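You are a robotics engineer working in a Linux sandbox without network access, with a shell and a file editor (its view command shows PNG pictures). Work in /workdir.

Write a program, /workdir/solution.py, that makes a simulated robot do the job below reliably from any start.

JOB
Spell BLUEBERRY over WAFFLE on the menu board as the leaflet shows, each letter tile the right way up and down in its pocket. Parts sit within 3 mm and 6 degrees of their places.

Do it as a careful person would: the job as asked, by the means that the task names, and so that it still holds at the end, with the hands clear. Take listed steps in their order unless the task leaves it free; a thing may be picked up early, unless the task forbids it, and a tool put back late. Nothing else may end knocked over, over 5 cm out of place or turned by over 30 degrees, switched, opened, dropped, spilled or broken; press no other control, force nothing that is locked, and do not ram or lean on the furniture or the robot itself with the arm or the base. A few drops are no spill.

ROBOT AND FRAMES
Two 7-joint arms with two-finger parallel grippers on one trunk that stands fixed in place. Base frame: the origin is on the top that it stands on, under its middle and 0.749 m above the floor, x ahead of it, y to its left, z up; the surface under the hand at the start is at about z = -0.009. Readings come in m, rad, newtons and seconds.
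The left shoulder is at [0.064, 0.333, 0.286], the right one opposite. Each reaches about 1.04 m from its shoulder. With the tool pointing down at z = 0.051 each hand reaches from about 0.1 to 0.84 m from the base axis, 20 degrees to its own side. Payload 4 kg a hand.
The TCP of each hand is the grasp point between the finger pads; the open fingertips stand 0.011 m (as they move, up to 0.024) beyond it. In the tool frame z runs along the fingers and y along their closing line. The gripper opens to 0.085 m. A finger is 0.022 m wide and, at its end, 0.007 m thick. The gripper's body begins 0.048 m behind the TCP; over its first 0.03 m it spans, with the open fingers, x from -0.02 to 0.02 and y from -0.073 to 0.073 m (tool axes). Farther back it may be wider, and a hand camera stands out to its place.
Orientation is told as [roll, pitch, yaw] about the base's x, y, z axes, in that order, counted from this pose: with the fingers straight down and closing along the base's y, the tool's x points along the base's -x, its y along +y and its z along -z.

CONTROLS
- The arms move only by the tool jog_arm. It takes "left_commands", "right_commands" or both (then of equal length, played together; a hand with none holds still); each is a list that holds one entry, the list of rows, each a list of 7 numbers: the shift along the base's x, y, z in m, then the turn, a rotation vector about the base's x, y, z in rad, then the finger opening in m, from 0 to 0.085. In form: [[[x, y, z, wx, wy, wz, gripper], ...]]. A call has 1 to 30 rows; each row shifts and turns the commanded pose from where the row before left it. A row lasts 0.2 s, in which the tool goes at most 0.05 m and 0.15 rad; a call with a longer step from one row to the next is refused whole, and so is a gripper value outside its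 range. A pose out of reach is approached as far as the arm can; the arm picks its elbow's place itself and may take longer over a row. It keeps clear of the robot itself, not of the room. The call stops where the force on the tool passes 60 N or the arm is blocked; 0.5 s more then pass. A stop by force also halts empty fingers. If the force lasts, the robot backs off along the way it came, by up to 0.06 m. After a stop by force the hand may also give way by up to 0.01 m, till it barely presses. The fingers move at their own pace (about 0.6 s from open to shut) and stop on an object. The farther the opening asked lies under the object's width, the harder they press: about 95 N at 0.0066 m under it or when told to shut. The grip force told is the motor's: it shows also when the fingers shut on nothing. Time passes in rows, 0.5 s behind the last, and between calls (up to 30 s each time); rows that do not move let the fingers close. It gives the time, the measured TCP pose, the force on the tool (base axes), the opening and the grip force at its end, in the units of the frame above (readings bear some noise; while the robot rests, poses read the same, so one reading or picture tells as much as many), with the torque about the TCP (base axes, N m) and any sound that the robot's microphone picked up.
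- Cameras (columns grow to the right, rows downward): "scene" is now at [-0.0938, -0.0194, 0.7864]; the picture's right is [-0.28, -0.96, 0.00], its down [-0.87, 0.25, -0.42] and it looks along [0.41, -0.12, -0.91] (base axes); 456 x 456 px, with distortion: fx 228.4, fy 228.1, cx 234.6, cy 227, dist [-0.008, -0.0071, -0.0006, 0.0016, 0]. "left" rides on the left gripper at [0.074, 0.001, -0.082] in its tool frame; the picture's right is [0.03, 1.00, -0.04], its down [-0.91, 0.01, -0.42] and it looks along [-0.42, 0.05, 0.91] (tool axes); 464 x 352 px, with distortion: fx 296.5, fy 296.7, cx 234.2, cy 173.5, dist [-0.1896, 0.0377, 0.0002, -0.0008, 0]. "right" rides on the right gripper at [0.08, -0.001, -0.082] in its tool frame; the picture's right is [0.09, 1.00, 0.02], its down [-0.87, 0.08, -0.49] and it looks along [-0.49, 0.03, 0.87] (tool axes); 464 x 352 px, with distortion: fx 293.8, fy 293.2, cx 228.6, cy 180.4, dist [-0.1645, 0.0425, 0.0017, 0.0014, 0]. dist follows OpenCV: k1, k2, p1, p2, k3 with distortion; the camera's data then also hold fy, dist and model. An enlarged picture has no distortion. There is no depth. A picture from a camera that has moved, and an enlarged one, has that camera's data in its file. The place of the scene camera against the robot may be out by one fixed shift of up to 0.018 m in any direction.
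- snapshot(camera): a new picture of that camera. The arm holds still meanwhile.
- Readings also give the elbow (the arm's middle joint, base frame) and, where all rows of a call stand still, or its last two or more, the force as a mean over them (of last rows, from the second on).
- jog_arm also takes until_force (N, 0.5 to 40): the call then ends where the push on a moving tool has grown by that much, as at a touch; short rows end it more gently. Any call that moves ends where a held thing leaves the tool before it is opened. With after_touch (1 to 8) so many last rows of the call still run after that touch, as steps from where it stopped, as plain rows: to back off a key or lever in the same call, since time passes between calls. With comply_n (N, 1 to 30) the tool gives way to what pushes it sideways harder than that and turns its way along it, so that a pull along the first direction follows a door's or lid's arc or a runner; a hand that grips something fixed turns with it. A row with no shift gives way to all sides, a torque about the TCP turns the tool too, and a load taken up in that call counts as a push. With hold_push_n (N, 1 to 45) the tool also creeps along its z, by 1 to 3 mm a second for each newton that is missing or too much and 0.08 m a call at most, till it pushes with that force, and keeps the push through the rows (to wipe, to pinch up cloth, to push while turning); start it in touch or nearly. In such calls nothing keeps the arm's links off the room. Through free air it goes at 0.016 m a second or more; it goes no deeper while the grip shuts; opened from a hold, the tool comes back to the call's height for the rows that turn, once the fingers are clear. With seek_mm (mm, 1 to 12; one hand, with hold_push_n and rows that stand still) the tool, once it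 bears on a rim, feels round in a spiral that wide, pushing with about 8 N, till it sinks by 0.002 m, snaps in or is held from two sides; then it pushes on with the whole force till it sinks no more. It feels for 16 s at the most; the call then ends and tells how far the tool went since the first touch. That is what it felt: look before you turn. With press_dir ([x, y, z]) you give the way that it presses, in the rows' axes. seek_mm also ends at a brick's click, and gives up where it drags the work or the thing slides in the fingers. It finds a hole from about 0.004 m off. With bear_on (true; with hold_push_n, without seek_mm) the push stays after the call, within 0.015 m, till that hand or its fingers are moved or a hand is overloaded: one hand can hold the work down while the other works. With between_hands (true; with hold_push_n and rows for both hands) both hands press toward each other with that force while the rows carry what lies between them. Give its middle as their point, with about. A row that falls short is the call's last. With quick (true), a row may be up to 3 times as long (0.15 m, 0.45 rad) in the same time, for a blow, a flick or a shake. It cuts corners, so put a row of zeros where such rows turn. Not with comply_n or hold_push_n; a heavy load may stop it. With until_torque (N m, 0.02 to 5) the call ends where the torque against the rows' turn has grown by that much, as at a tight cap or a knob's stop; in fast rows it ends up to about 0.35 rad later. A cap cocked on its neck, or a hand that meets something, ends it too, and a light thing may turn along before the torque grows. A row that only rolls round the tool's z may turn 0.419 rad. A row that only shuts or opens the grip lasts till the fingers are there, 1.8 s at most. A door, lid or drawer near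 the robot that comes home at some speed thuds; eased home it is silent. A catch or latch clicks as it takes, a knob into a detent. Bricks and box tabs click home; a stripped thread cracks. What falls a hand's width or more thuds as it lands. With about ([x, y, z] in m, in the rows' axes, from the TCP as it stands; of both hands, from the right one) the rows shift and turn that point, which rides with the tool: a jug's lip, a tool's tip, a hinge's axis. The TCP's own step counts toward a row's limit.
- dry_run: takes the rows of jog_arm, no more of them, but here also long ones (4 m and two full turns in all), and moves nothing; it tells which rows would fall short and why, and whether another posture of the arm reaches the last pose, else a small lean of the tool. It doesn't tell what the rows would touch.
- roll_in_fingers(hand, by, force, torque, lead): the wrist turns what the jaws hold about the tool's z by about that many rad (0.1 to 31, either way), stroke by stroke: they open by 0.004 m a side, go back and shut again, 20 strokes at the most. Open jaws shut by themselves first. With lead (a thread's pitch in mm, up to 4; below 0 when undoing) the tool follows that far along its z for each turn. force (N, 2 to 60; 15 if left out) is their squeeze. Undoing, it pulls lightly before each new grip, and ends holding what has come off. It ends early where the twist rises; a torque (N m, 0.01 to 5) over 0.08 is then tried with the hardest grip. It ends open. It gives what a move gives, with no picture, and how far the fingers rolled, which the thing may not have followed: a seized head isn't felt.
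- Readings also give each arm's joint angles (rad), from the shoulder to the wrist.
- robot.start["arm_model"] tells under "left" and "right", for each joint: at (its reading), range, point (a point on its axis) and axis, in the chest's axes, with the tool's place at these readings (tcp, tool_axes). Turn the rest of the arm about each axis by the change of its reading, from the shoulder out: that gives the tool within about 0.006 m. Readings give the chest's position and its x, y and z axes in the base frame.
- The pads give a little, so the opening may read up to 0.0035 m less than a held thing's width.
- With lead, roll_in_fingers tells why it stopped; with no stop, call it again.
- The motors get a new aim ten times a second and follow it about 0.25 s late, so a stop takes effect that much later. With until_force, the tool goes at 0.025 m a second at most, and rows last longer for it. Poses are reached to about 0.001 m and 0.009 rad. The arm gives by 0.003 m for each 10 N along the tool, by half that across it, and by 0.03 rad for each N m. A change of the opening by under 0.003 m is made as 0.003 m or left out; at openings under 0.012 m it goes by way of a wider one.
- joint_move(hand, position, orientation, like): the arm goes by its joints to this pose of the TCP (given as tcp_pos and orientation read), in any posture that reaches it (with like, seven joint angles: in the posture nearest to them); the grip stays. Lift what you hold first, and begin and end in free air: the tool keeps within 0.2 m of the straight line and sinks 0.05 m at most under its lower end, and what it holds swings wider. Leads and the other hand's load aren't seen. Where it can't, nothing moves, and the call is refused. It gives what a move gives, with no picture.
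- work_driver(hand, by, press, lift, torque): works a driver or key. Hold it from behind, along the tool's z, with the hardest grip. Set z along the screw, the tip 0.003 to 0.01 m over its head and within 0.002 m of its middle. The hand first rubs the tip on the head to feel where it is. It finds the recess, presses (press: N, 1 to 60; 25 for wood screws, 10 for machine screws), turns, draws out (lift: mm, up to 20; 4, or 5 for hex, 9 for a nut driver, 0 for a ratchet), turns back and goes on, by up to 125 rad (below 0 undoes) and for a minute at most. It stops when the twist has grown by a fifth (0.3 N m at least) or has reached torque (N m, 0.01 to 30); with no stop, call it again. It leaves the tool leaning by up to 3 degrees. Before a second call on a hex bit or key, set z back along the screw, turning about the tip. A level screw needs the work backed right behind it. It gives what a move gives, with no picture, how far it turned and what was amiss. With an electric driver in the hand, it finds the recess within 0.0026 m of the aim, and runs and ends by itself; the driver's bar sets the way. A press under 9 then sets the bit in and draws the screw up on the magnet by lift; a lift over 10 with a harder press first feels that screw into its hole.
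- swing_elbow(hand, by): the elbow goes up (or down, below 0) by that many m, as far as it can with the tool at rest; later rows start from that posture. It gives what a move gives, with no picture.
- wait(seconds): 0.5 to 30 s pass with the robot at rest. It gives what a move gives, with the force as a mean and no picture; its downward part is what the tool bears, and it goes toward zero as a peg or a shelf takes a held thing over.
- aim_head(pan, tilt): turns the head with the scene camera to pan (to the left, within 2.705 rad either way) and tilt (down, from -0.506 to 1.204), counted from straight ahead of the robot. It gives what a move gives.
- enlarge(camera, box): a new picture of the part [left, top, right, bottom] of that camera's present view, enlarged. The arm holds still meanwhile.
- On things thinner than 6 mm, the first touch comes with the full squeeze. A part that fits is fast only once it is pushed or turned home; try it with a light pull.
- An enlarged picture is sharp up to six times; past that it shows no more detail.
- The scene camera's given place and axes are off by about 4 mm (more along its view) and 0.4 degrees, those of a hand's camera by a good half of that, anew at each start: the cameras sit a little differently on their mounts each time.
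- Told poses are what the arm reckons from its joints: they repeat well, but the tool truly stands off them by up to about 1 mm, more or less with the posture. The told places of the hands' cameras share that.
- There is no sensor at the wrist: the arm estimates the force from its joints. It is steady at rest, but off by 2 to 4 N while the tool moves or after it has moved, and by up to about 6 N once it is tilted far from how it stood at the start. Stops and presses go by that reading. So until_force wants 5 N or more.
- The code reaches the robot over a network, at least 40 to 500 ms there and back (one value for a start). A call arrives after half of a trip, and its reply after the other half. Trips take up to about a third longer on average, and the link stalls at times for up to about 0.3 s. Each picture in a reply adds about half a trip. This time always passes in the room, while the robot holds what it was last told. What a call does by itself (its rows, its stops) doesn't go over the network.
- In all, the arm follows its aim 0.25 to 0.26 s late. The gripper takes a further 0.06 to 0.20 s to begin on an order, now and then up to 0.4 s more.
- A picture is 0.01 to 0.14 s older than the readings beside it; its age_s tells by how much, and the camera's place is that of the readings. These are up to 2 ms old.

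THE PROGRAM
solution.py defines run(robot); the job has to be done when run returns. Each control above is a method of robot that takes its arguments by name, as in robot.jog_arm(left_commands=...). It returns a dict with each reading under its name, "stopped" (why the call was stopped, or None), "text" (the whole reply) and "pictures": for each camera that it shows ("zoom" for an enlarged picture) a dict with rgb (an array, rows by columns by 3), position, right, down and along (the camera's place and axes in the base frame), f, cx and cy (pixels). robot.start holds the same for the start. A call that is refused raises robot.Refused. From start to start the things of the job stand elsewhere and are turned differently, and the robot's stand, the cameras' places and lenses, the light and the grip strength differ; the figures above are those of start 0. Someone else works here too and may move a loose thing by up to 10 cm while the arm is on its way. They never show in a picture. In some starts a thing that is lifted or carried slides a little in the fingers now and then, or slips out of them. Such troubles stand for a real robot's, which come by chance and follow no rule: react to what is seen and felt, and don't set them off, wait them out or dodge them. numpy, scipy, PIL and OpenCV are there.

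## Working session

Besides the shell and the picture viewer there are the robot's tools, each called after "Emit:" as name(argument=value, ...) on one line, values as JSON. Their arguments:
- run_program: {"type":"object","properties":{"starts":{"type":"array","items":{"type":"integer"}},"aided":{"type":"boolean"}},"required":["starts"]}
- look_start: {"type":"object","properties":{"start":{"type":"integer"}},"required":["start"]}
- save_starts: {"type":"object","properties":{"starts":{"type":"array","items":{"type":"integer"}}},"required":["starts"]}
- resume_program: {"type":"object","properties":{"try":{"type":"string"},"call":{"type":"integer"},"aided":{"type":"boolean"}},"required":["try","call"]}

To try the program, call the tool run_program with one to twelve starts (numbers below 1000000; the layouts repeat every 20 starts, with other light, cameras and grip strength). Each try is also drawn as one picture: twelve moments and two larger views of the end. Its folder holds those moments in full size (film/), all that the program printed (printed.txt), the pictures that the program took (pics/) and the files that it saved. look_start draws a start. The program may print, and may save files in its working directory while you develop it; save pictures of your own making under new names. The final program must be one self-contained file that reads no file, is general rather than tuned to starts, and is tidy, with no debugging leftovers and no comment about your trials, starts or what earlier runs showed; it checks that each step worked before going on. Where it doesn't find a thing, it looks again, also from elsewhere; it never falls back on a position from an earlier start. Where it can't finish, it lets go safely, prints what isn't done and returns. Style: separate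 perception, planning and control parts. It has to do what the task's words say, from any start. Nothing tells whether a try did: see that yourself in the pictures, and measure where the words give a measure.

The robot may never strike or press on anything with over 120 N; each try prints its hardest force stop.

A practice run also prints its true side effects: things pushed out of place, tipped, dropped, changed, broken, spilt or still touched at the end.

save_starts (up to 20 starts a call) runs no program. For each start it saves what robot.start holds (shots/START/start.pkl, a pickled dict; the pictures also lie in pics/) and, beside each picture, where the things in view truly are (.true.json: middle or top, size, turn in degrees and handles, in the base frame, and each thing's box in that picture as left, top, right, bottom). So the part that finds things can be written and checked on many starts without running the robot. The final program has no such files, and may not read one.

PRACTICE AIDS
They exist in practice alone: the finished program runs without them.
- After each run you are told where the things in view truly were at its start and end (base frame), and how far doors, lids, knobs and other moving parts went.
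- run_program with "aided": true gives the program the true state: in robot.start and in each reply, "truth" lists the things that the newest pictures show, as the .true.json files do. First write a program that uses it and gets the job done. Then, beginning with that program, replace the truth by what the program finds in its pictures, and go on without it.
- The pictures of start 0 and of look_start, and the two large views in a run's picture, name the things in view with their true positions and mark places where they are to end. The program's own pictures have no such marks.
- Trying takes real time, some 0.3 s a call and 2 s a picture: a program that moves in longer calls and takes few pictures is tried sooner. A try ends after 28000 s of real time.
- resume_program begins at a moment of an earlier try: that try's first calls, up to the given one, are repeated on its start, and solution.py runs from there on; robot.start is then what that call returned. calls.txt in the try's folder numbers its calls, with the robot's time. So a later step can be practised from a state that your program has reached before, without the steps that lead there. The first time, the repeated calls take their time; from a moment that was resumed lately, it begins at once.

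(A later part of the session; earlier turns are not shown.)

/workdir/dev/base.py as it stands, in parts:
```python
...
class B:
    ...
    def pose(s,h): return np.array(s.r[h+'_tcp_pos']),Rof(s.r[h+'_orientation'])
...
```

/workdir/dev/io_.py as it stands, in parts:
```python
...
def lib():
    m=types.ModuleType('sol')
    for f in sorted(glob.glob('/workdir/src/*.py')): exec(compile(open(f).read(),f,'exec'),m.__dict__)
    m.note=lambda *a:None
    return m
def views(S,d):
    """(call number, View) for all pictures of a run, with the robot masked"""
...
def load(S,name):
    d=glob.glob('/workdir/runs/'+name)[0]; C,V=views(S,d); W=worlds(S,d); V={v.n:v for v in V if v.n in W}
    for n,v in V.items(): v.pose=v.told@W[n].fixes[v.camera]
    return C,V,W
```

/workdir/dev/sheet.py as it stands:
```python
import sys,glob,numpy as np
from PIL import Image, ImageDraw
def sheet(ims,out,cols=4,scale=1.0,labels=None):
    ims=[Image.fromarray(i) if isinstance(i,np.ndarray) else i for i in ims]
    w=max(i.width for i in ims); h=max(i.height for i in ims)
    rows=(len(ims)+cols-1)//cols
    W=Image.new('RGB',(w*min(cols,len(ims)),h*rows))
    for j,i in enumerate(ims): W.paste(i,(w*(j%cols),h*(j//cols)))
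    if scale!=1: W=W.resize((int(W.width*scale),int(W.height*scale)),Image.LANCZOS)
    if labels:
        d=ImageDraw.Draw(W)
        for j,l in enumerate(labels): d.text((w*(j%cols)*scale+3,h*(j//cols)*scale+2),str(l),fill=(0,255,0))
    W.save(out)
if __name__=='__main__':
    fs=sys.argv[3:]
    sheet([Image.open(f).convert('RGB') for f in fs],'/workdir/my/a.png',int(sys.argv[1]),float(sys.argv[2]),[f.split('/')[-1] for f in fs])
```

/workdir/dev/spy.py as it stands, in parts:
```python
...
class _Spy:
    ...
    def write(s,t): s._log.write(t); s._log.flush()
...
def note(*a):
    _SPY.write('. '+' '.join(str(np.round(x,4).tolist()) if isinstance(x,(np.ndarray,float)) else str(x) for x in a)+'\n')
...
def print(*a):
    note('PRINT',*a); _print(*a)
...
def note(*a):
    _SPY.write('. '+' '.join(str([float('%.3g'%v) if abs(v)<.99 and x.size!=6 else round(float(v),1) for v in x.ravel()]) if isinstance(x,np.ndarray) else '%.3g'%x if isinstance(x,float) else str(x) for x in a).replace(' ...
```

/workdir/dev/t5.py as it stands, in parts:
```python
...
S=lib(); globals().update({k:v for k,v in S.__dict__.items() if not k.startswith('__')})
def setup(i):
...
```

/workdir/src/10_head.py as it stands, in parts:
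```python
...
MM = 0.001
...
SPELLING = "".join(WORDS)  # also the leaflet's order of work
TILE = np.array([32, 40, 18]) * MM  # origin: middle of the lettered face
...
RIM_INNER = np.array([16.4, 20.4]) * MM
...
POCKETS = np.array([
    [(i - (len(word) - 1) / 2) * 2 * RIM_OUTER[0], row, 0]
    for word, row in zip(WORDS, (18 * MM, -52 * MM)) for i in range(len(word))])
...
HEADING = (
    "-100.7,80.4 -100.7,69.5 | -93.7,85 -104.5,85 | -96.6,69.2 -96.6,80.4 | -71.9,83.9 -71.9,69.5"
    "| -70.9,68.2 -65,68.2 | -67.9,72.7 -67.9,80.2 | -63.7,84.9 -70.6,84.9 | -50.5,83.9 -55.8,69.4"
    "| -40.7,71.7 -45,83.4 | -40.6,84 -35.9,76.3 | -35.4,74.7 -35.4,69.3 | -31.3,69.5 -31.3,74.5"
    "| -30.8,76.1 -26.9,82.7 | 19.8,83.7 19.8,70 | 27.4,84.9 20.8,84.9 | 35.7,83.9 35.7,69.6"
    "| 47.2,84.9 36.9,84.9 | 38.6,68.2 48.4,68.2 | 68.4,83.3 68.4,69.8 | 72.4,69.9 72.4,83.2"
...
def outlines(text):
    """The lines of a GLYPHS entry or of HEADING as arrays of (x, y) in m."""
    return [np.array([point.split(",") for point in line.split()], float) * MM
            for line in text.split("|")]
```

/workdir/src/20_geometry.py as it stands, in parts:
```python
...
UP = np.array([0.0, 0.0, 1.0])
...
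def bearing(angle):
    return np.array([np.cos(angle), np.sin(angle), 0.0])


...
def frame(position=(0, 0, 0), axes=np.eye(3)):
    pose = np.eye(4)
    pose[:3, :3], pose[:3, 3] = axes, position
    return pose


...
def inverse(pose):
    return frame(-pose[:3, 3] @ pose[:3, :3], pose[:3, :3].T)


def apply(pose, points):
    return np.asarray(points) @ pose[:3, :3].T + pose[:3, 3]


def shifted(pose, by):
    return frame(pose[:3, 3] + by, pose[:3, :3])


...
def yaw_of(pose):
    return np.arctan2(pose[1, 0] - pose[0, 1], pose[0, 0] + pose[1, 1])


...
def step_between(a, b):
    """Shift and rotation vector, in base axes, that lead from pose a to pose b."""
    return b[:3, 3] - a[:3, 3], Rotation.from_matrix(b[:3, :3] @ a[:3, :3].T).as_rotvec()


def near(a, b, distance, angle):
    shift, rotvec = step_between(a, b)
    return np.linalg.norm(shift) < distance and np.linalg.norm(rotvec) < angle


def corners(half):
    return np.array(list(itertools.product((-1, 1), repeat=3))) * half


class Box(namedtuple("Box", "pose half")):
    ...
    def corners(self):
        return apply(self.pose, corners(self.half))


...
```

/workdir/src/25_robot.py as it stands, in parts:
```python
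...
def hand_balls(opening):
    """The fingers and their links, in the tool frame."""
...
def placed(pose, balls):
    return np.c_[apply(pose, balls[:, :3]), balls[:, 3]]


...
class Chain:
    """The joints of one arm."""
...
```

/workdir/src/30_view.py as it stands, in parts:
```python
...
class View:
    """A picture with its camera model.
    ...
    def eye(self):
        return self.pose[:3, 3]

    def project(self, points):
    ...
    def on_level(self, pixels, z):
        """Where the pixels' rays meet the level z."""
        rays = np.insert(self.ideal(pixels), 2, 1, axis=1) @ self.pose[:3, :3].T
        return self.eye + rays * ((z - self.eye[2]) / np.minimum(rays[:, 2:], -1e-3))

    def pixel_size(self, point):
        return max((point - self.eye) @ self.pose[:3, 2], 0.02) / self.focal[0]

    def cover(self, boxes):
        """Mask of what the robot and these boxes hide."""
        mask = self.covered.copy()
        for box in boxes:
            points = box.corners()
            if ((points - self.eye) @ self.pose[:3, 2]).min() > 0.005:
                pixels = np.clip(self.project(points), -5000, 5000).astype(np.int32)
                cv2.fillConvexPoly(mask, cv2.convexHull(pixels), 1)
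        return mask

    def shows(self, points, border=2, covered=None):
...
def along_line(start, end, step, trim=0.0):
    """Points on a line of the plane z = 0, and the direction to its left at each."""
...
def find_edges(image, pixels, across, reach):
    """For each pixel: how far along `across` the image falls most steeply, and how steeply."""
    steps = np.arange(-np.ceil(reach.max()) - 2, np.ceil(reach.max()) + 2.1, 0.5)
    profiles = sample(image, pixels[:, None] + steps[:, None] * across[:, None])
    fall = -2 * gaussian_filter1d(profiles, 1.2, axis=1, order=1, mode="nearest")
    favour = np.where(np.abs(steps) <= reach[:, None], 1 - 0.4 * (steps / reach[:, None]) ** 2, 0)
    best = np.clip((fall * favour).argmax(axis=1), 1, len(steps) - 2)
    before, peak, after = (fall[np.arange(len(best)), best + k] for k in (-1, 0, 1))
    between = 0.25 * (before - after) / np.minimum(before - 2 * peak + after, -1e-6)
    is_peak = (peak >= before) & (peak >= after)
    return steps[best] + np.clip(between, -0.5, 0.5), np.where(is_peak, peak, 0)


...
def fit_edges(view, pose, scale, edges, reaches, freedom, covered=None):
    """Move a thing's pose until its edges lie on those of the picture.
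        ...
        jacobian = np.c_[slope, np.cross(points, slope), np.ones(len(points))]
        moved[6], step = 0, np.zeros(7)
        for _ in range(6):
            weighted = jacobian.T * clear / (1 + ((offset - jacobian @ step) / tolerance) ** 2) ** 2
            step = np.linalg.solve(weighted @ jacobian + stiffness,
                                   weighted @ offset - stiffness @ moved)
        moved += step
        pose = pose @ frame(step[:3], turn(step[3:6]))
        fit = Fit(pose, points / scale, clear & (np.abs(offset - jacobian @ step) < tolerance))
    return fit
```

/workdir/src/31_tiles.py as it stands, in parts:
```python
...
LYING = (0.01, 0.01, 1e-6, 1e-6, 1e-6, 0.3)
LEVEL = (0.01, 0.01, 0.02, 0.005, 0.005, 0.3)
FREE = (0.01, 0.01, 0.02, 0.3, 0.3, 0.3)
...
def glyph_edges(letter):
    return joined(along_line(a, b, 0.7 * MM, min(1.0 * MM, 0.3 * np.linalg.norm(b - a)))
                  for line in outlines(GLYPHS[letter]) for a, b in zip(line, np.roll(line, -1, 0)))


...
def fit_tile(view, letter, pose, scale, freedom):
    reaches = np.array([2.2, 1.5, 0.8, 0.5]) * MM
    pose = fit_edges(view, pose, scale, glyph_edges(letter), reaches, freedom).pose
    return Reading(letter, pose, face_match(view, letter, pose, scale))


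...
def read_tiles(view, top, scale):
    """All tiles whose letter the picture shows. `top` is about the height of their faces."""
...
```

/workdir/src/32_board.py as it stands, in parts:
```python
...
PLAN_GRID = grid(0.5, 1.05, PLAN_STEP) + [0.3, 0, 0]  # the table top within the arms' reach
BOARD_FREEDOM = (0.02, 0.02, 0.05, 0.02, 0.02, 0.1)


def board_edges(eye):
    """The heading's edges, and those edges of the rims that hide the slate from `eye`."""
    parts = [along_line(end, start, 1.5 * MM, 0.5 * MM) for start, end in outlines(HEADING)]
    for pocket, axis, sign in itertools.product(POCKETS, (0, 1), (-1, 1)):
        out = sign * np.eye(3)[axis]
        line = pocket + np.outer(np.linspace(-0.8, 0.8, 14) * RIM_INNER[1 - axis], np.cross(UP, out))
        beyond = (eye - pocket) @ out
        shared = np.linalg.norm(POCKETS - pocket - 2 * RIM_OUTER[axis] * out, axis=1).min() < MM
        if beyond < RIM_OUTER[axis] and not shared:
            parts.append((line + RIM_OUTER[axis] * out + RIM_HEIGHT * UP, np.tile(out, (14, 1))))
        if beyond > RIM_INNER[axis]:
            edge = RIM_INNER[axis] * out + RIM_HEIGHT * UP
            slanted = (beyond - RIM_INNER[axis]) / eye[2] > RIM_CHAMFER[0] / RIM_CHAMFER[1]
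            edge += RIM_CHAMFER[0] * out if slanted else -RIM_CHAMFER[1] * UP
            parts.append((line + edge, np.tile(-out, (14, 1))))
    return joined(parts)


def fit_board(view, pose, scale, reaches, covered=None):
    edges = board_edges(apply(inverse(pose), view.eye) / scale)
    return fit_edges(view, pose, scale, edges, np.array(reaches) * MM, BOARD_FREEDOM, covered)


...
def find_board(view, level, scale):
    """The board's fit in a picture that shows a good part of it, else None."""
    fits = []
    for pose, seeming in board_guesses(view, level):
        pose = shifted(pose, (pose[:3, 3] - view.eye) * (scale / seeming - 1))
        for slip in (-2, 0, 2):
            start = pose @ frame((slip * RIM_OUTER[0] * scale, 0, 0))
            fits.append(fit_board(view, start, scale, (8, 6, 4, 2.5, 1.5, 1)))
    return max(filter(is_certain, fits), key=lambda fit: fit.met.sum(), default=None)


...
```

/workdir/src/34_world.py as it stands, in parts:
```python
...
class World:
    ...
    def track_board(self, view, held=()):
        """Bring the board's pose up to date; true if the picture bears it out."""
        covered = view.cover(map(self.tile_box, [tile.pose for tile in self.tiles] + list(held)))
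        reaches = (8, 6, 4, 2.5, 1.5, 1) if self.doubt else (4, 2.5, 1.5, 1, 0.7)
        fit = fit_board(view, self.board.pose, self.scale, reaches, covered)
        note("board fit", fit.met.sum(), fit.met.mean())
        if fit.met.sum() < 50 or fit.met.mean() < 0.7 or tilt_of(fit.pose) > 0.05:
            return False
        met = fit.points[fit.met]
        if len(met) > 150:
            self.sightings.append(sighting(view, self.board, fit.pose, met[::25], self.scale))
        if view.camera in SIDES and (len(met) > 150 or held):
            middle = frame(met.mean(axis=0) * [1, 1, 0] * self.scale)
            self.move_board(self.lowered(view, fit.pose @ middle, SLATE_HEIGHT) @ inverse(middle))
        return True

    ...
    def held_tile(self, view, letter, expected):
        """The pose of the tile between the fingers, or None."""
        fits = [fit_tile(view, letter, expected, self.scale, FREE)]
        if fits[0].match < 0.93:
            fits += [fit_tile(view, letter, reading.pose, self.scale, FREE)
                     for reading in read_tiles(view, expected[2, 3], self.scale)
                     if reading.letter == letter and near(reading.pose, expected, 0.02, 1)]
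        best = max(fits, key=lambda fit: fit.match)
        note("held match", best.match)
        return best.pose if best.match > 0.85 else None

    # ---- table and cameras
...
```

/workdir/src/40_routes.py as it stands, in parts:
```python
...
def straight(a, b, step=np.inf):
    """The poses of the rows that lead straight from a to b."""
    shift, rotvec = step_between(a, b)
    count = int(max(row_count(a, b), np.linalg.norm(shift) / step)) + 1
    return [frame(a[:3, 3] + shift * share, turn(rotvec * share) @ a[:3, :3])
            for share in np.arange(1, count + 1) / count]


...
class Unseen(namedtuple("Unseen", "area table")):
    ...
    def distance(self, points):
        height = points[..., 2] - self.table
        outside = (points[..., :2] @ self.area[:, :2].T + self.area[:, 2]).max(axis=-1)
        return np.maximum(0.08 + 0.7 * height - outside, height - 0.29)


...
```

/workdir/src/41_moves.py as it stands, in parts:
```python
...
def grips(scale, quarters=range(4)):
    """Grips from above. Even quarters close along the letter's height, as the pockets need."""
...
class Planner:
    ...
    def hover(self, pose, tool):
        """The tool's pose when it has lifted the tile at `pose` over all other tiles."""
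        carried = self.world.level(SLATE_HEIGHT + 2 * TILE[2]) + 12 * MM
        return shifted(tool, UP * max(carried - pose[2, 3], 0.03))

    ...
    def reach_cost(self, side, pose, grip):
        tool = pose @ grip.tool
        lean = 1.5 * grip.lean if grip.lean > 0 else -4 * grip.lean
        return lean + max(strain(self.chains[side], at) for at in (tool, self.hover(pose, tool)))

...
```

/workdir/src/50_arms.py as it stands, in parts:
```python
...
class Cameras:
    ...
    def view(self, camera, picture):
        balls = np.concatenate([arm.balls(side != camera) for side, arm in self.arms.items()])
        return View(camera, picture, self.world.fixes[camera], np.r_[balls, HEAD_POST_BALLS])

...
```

View /workdir/my/a.png

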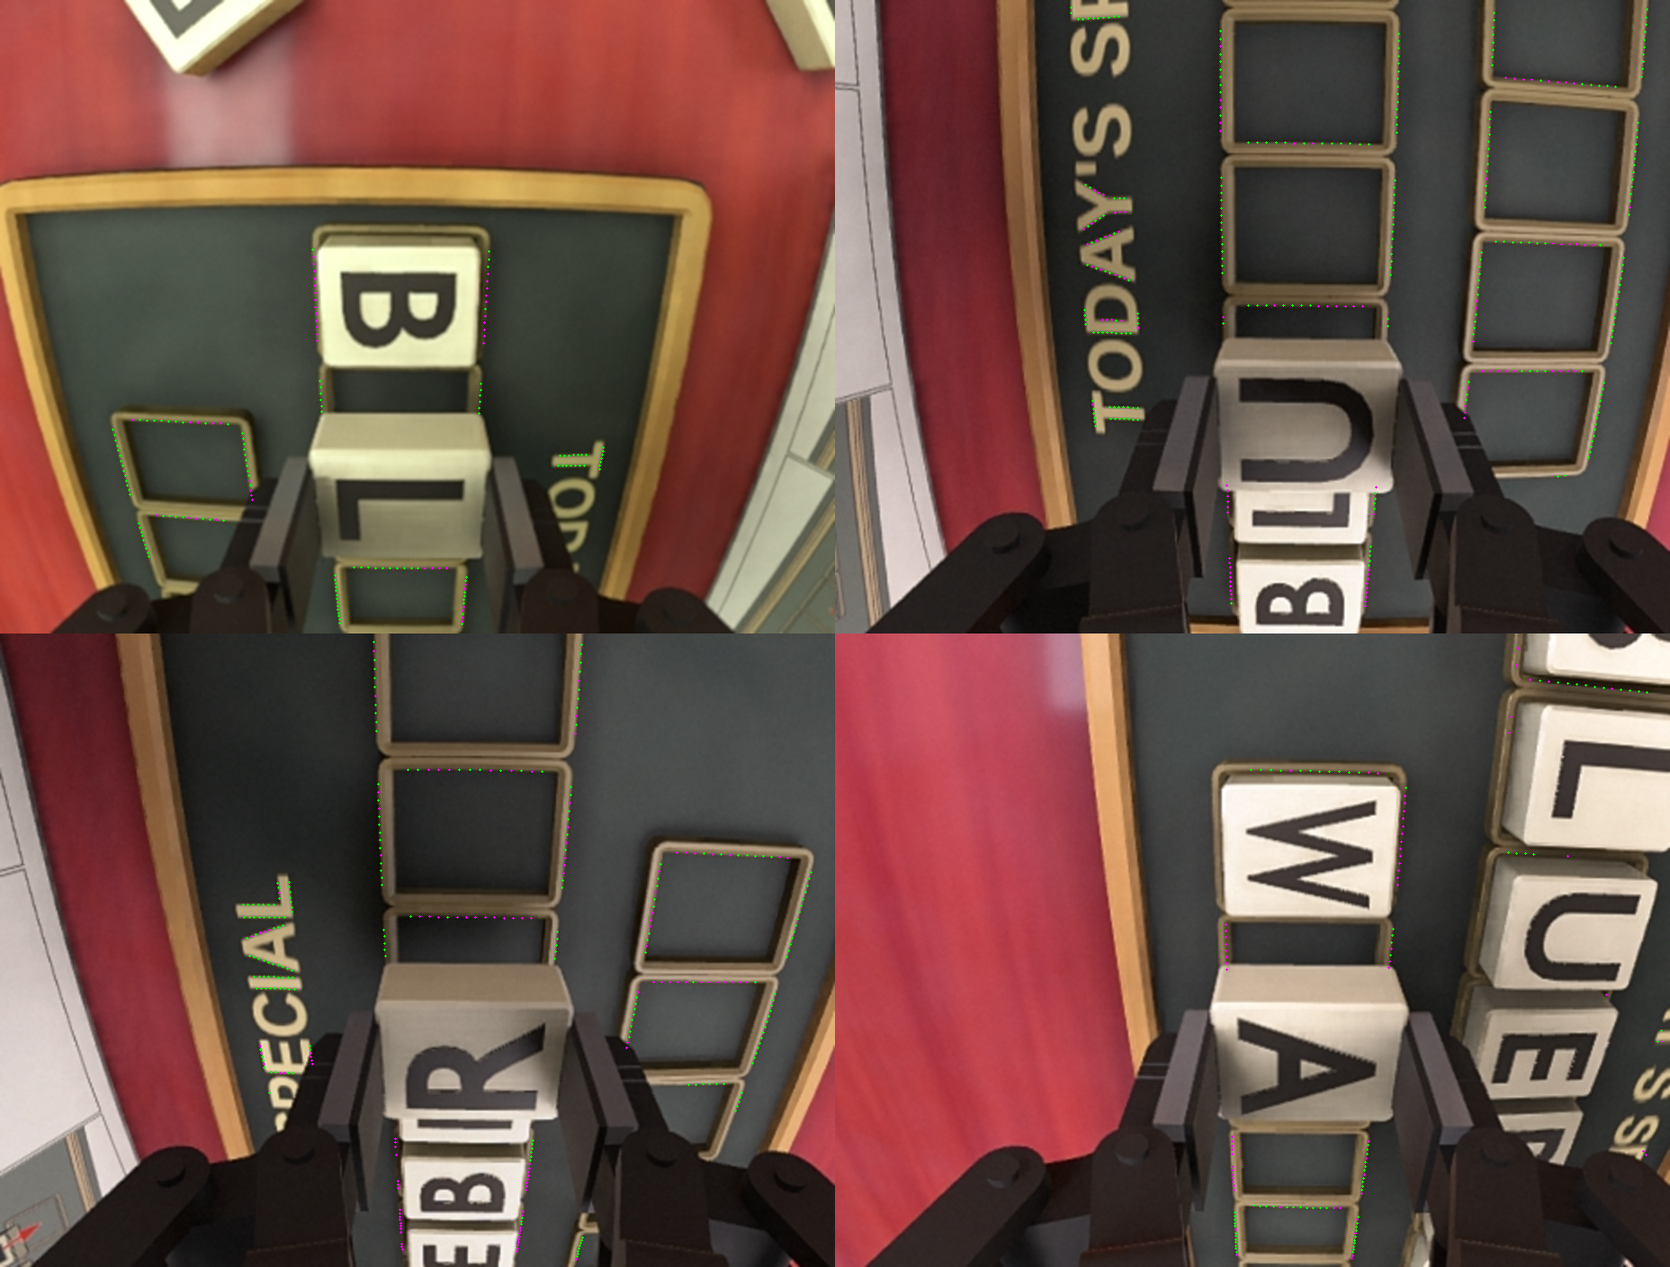

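```bash
cd /workdir; python3 - <<'E'
def sub(f,a,b):
    s=open('src/'+f).read(); assert a in s,(f,a); open('src/'+f,'w').write(s.replace(a,b))
sub('30_view.py','''    best = np.clip((fall * favour).argmax(axis=1), 1, len(steps) - 2)
    before, peak, after = (fall[np.arange(len(best)), best + k] for k in (-1, 0, 1))
    between = 0.25 * (before - after) / np.minimum(before - 2 * peak + after, -1e-6)
    is_peak = (peak >= before) & (peak >= after)
    return steps[best] + np.clip(between, -0.5, 0.5), np.where(is_peak, peak, 0)
''','''    merit = fall * favour * (fall >= np.roll(fall, 1, 1)) * (fall >= np.roll(fall, -1, 1))
    best = np.clip(merit.argmax(axis=1), 1, len(steps) - 2)
    before, peak, after = (fall[np.arange(len(best)), best + k] for k in (-1, 0, 1))
    between = 0.25 * (before - after) / np.minimum(before - 2 * peak + after, -1e-6)
    return steps[best] + np.clip(between, -0.5, 0.5), np.where(merit.max(axis=1) > 0, peak, 0)
''')
sub('30_view.py',"clear & (np.abs(offset - jacobian @ step) < tolerance))","clear & (np.abs(offset - jacobian @ step) < 1.5 * tolerance))")
sub('30_view.py','''                cv2.fillConvexPoly(mask, cv2.convexHull(pixels), 1)
''','''                cv2.fillConvexPoly(mask, cv2.convexHull(pixels), 1)
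                cv2.polylines(mask, [cv2.convexHull(pixels)], True, 1, 7)
''')
sub('31_tiles.py',"LEVEL = (0.01, 0.01, 0.02, 0.005, 0.005, 0.3)","LEVEL = (0.01, 0.01, 0.02, 5e-4, 5e-4, 0.3)")
sub('32_board.py','''BOARD_FREEDOM = (0.02, 0.02, 0.05, 0.02, 0.02, 0.1)
''','''BOARD_ANYWHERE = (0.02, 0.02, 0.05, 0.01, 0.01, 0.1)
BOARD_ON_TABLE = (0.02, 0.02, 1e-4, 3e-4, 3e-4, 0.1)
''')
sub('32_board.py','''def board_edges(eye):
    """The heading's edges, and those edges of the rims that hide the slate from `eye`."""
    parts = [along_line(end, start, 1.5 * MM, 0.5 * MM) for start, end in outlines(HEADING)]
    for pocket, axis, sign in itertools.product(POCKETS, (0, 1), (-1, 1)):
''','''def board_edges(eye, filled):
    """Edges of the heading, of the filled pockets' letters, and of the rims as seen from `eye`."""
    parts = [along_line(end, start, 1.5 * MM, 0.5 * MM) for start, end in outlines(HEADING)]
    for number in filled:
        points, dark = glyph_edges(SPELLING[number])
        parts.append((points[::6] + POCKETS[number] + TILE[2] * UP, dark[::6]))
    for (number, pocket), axis, sign in itertools.product(enumerate(POCKETS), (0, 1), (-1, 1)):
''')
sub('32_board.py',"        if beyond > RIM_INNER[axis]:","        if beyond > RIM_INNER[axis] and number not in filled:")
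sub('32_board.py','''def fit_board(view, pose, scale, reaches, covered=None):
    edges = board_edges(apply(inverse(pose), view.eye) / scale)
    return fit_edges(view, pose, scale, edges, np.array(reaches) * MM, BOARD_FREEDOM, covered)
''','''def fit_board(view, pose, scale, rough, filled=(), covered=None):
    edges = board_edges(apply(inverse(pose), view.eye) / scale, filled)
    reaches = np.array((8, 6, 4, 2.5, 1.5, 1) if rough else (4, 2.5, 1.5, 1)) * MM
    freedom = BOARD_ANYWHERE if rough else BOARD_ON_TABLE
    return fit_edges(view, pose, scale, edges, reaches, freedom, covered)
''')
sub('32_board.py',"fit_board(view, start, scale, (8, 6, 4, 2.5, 1.5, 1))","fit_board(view, start, scale, rough=True)")
sub('34_world.py','''        reaches = (8, 6, 4, 2.5, 1.5, 1) if self.doubt else (4, 2.5, 1.5, 1, 0.7)
        fit = fit_board(view, self.board.pose, self.scale, reaches, covered)
''','''        filled = [tile.pocket for tile in self.tiles if tile.pocket is not None]
        fit = fit_board(view, self.board.pose, self.scale, self.doubt > 0, filled, covered)
''')
sub('34_world.py','''        fits = [fit_tile(view, letter, expected, self.scale, FREE)]
        if fits[0].match < 0.93:
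            fits += [fit_tile(view, letter, reading.pose, self.scale, FREE)
                     for reading in read_tiles(view, expected[2, 3], self.scale)
                     if reading.letter == letter and near(reading.pose, expected, 0.02, 1)]
        best = max(fits, key=lambda fit: fit.match)
        note("held match", best.match)
        return best.pose if best.match > 0.85 else None
''','''        starts = [shifted(expected, -slid * MM * UP) for slid in (0, 3, 6, 9)]
        starts += [reading.pose for reading in read_tiles(view, expected[2, 3], self.scale)
                   if reading.letter == letter]
        fits = [fit_tile(view, letter, start, self.scale, FREE) for start in starts]
        fits = [fit for fit in fits if fit.match > 0.8 and near(fit.pose, expected, 0.016, 0.8)]
        if not fits:
            return None
        best = max(fits, key=lambda fit: fit.match)
        note("held match", best.match, np.concatenate(step_between(expected, best.pose)) * 1e3)
        if near(best.pose, expected, 1, 0.06):
            best = fit_tile(view, letter, frame(best.pose[:3, 3], expected[:3, :3]), self.scale, LEVEL)
        return best.pose
''')
E
cat > dev/sub.py <<'E'
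def sub(f,a,b):
    f='/workdir/src/'+f; s=open(f).read(); assert a in s,(f,a); open(f,'w').write(s.replace(a,b))
def cut(f,a,b,new):
    f='/workdir/src/'+f; s=open(f).read(); i=s.index(a); j=s.index(b,i) if b else len(s); open(f,'w').write(s[:i]+new+s[j:])
E
cat > dev/why.py <<'E'
def why(S,P,tile,pose,quarters=range(4)):
    import numpy as np
    w=P.world
    for h in S.SIDES:
        room=P.room(h,tile); names=['Lplate','Lconn','Lcol','Lsh','Rplate','Rconn','Rcol','Rsh','foot','pole','unseen','leaflet']
        for g in S.grips(w.scale,quarters):
            tool=pose@g.tool; c=P.reach_cost(h,pose,g); ch=P.chains[h]
            span=np.linalg.norm(S.apply(tool,-S.UP*ch.hand_length)-ch.points[1])
            if not .24<span<.735: continue
            B=np.r_[S.hand_balls(g.width+.004),S.WRIST_BALLS]; way=S.straight(P.hover(pose,tool),tool,.02); b=np.concatenate([S.placed(t,B) for t in way]); o=[]
            for j,(s,m) in enumerate(room.tall+[(s,.0015) for s in room.low]):
                d=s.distance(b[:,:3])-b[:,3]
                if d.min()<m: o.append('%s %.0f@%s'%(names[j] if j<len(room.tall) else 'low',d.min()*1e3,(B[d.argmin()%len(B),:3]*1e3).round().astype(int)))
            print(' ',h[0],g.quarter,round(np.degrees(g.lean)),'span %.3f cost %.1f'%(span,c),*o)
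E
cd dev; python3 - <<'E'
from t5 import *
from why import why
w,ch,P,post=setup(2); print('pocket14'); why(S,P,None,w.pocket(14),(0,2))
for i,p in((15,(.01,.44)),(17,(.12,-.26))):
    w,ch,P,post=setup(i); t=min(w.tiles,key=lambda t:np.linalg.norm(t.pose[:2,3]-p)); print(i,t.pose[:2,3],np.degrees(yaw_of(t.pose))); why(S,P,t,t.pose)
E
```

```text
pocket14
  l 0 -24 span 0.248 cost inf
  l 2 24 span 0.248 cost inf
  l 2 35 span 0.294 cost inf
  r 0 12 span 0.710 cost 2.0 Lsh -8@[   0    0 -310]
  r 0 24 span 0.647 cost 0.6 Lsh -10@[   0    0 -220]
  r 0 35 span 0.595 cost 1.1 Lcol 3@[  0 -52 -85] Lsh 2@[   0    0 -220]
  r 2 -12 span 0.710 cost 3.4 Lsh -8@[   0    0 -310]
  r 2 -24 span 0.647 cost 1.9 Lsh -10@[   0    0 -220]
15 [0.011 0.439] -166.0
  l 1 -24 span 0.245 cost inf
  l 3 24 span 0.245 cost inf
  l 3 35 span 0.298 cost inf
  r 1 12 span 0.710 cost 2.2 Lcol -33@[   0    0 -280] Lsh -70@[   0    0 -310]
  r 1 24 span 0.646 cost 0.6 Lconn -7@[  0   0 -90] Lcol -76@[   0    0 -280] Lsh -104@[   0    0 -280]
  r 1 35 span 0.593 cost 1.4 Lconn -26@[  0   0 -90] Lcol -77@[   0    0 -190] Lsh -87@[   0    0 -220]
  r 3 -12 span 0.710 cost 4.0 Lconn -41@[ 78   0 -82] Lcol -41@[  50  -30 -158] Lsh -70@[   0    0 -310]
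  r 3 -24 span 0.646 cost 2.4 Lconn -51@[ 78   0 -82] Lcol -76@[   0    0 -280] Lsh -104@[   0    0 -280]
17 [ 0.118 -0.264] -85.0
  l 0 0 span 0.604 cost inf Rplate -4@[-11 -30  22] Rcol -10@[   0    0 -160] Rsh -37@[   0    0 -220]
  l 0 12 span 0.670 cost inf Rplate -2@[ -7 -26  18] Rcol -34@[   0    0 -250] Rsh -61@[   0    0 -280]
  l 0 24 span 0.733 cost inf Rplate 0@[ -7 -26  18] Rconn -5@[  0 -52 -85] Rcol -44@[  0 -52 -85] Rsh -53@[   0    0 -220]
  l 0 -12 span 0.537 cost inf Rplate 0@[ -7 -26  18] Rsh -2@[   0    0 -190]
  l 0 -24 span 0.472 cost inf Rplate 2@[ -2 -26  18]
  l 1 0 span 0.604 cost 0.0 Rplate -4@[ 11 -19  23] Rconn 4@[ 78   0 -82] Rcol -42@[  50  -30 -158] Rsh -39@[  50  -30 -158]
  l 1 12 span 0.607 cost 0.3 Rplate -1@[  2 -22  19] Rcol -16@[  50  -30 -158] Rsh -28@[  50  -30 -158]
  l 1 24 span 0.617 cost 0.6 Rplate 1@[  0 -19  23] Rcol -2@[ 78   0 -82] Rsh 0@[  50  -30 -158]
  l 1 35 span 0.630 cost 0.9 Rplate 1@[ -4 -19  23]
  l 1 -12 span 0.607 cost 0.8 Rplate -4@[ 11 -19  23] Rconn -5@[ 78   0 -82] Rcol -38@[  50  -30 -158] Rsh -64@[   0    0 -280]
  l 1 -24 span 0.615 cost 1.7 Rplate -3@[  7 -22  19] Rconn -5@[ 78   0 -82] Rcol -43@[  0 -52 -85] Rsh -57@[   0    0 -220]
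  l 2 0 span 0.604 cost 0.0 Rplate -4@[11 30 22] Rcol -40@[  50   30 -158] Rsh -37@[  50   30 -158]
  l 2 12 span 0.537 cost 0.3 Rplate 0@[ 7 26 18] Rcol -17@[  50   30 -158] Rsh -29@[  50   30 -158]
  l 2 24 span 0.472 cost 2.3 Rplate 2@[ 2 26 18] Rcol -1@[ 78   0 -82] Rsh -1@[  50   30 -158]
  l 2 35 span 0.417 cost inf Rplate 3@[ 0 30 22]
  l 2 -12 span 0.670 cost 1.0 Rplate -2@[ 7 26 18] Rcol -34@[   0    0 -250] Rsh -61@[   0    0 -280]
  l 2 -24 span 0.733 cost inf Rplate 0@[ 7 26 18] Rconn -5@[  0  52 -85] Rcol -44@[  0  52 -85] Rsh -53@[   0    0 -220]
  l 3 0 span 0.604 cost 0.0 Rplate -4@[-11  19  23] Rcol -10@[   0    0 -160] Rsh -37@[   0    0 -220]
  l 3 12 span 0.607 cost 0.3 Rplate -4@[-11  19  23] Rcol -37@[   0    0 -250] Rsh -64@[   0    0 -280]
  l 3 24 span 0.615 cost 0.6 Rplate -3@[-7 22 19] Rconn 3@[  0  52 -85] Rcol -43@[  0  52 -85] Rsh -57@[   0    0 -220]
  l 3 35 span 0.628 cost 0.9 Rplate -1@[-7 22 19] Rconn -15@[  0  52 -85] Rcol -57@[  0  52 -85] Rsh -42@[  50   30 -158]
  l 3 -12 span 0.607 cost 0.8 Rplate -1@[-2 22 19] Rsh -1@[   0    0 -190]
  l 3 -24 span 0.617 cost 1.7 Rplate 1@[ 0 19 23]
  r 1 35 span 0.257 cost inf Rplate 1@[ -4 -19  23]
  r 2 35 span 0.258 cost inf Rplate 3@[ 0 30 22]
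```

```bash
cd /workdir/dev && cat > /tmp/v.py <<'E'
import sys; sys.path.insert(0,'/workdir/dev')
from io_ import *
from sheet import sheet
S=lib(); ims=[];L=[]
def crop(v,c,solids,r=.13):
    u=v.project(np.array(c)); h=r/v.pixel_size(np.array(c)); k=200/h
    im=cv2.warpAffine(v.rgb.astype(np.uint8),np.array([[k,0,200-k*u[0]],[0,k,200-k*u[1]]]),(400,400),flags=cv2.INTER_CUBIC)
    for s in solids:
        P=s.corners()[1::2] if isinstance(s,S.Box) else np.concatenate([e+np.array([S.bearing(a) for a in np.linspace(0,6.28,24)])*s.radius for e in(s.start,s.end)])
        for p in v.project(P): cv2.circle(im,((p-u)*k+200).round().astype(int),2 if isinstance(s,S.Box) else 1,(0,255,0),-1)
    ims.append(im);L.append(v.n)
for d,ns in(('2',(10,15,17,46)),('15',(15,17)),('19',(17,))):
    C,V=views(S,'/workdir/runs/008_start'+d); fx,t,s,B,_=pickle.load(open('/workdir/runs/008_start%s/cal.pkl'%d,'rb'))
    ch=S.Chain(C[0][3]['arm_model']['left'],S.frame(C[0][3]['chest position']))
    for v in V:
        v.pose=v.told@fx[v.camera]
        if v.n in ns and d!='19' and (d,v.n)!=('15',15): crop(v,[.06,.33,.03],ch.stand)
        if (d,v.n) in(('2',10),('19',17)): crop(v,[0,0,.05],S.HEAD_POST)
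st=pickle.load(open('/workdir/shots/17/start.pkl','rb')); v=S.View('scene',st['pictures']['scene'],np.eye(4),np.zeros((1,4))); v.n=17; crop(v,[.06,-.33,.03],[])
sheet(ims,'/workdir/my/a.png',4,1,L)
E
python3 /tmp/v.py
```

```text
(no output)
```

View /workdir/my/a.png

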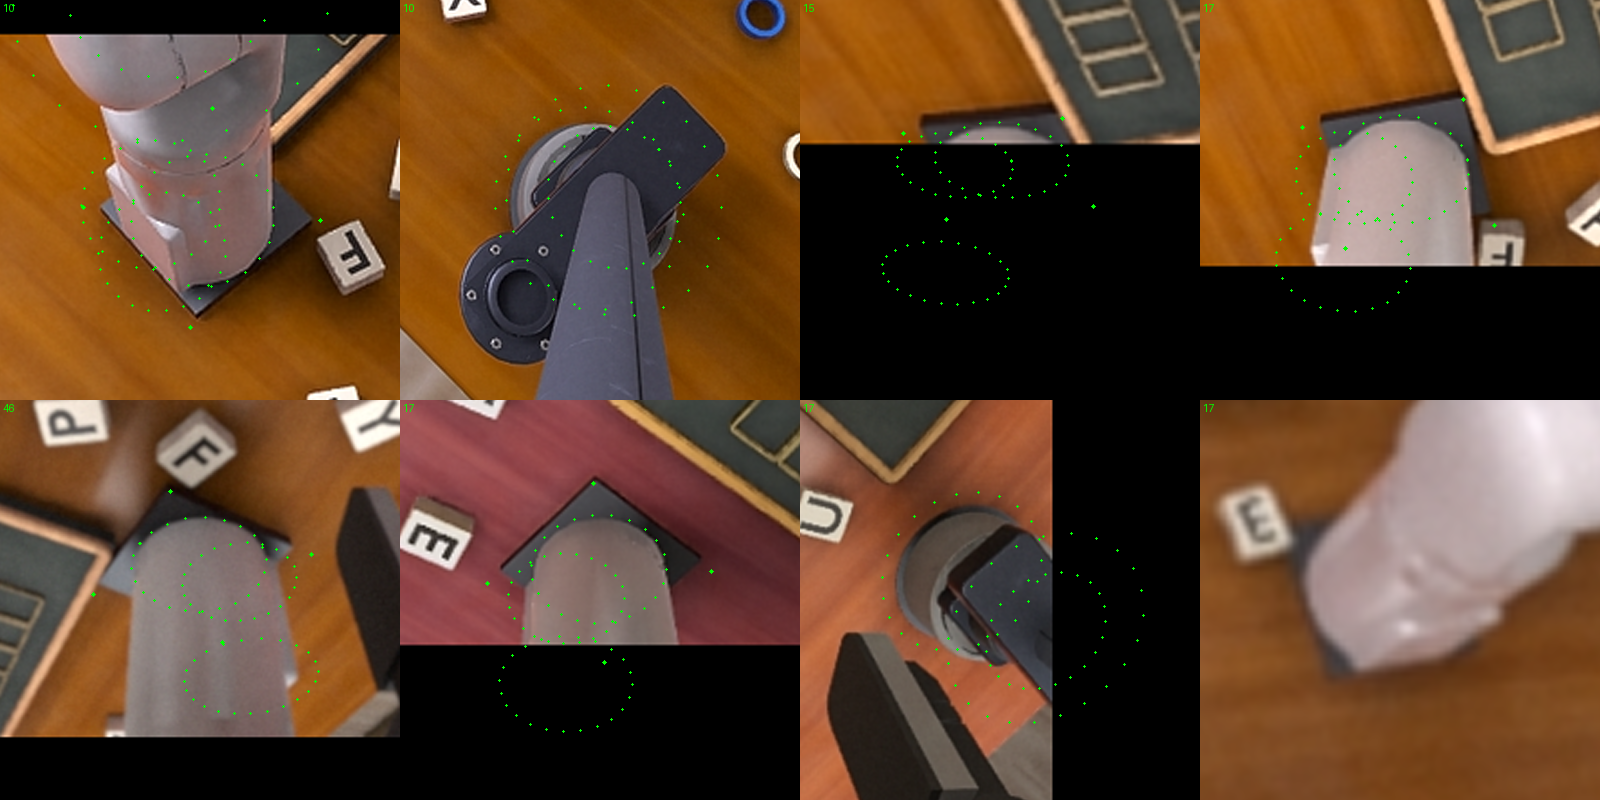

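```bash
cd /workdir/dev && cat > /tmp/v.py <<'E'
import sys; sys.path.insert(0,'/workdir/dev')
from io_ import *
S=lib(); R=[]
for d,n,px in(('2',10,[(266,85),(327,150)]),('19',17,[(145,175),(203,122)])):
    C,V=views(S,'/workdir/runs/008_start'+d); fx,t,s,B,_=pickle.load(open('/workdir/runs/008_start%s/cal.pkl'%d,'rb'))
    v=[v for v in V if v.n==n][0]; v.pose=v.told@fx[v.camera]; c=np.array([0,0,.05]); u=v.project(c); k=200/(.13/v.pixel_size(c))
    R.append((v,(np.array(px)-200)/k+u))
for z in (.08,.1,.12,.14,.16): print(z,*[v.on_level(p,z)[:,:2].ravel() for v,p in R])
v,p=R[0]; u=v.project(c); k=200/(.13/v.pixel_size(c)); print(v.on_level((np.array([(80,345),(122,297)])-200)/k+u,.12))
E
python3 /tmp/v.py
```

```text
0.08 [ 0.0774  0.0223  0.0769 -0.0307] [ 0.0658  0.0221  0.0668 -0.0258]
0.1 [ 0.0718  0.0231  0.0713 -0.0284] [ 0.0799  0.025   0.0809 -0.0202]
0.12 [ 0.0663  0.0239  0.0658 -0.0261] [ 0.094   0.0278  0.0949 -0.0146]
0.14 [ 0.0607  0.0247  0.0602 -0.0238] [ 0.1081  0.0307  0.1089 -0.0091]
0.16 [ 0.0552  0.0255  0.0547 -0.0214] [ 0.1221  0.0336  0.1229 -0.0035]
[[-0.1152 -0.0034  0.12  ]
 [-0.0811 -0.0016  0.12  ]]
```

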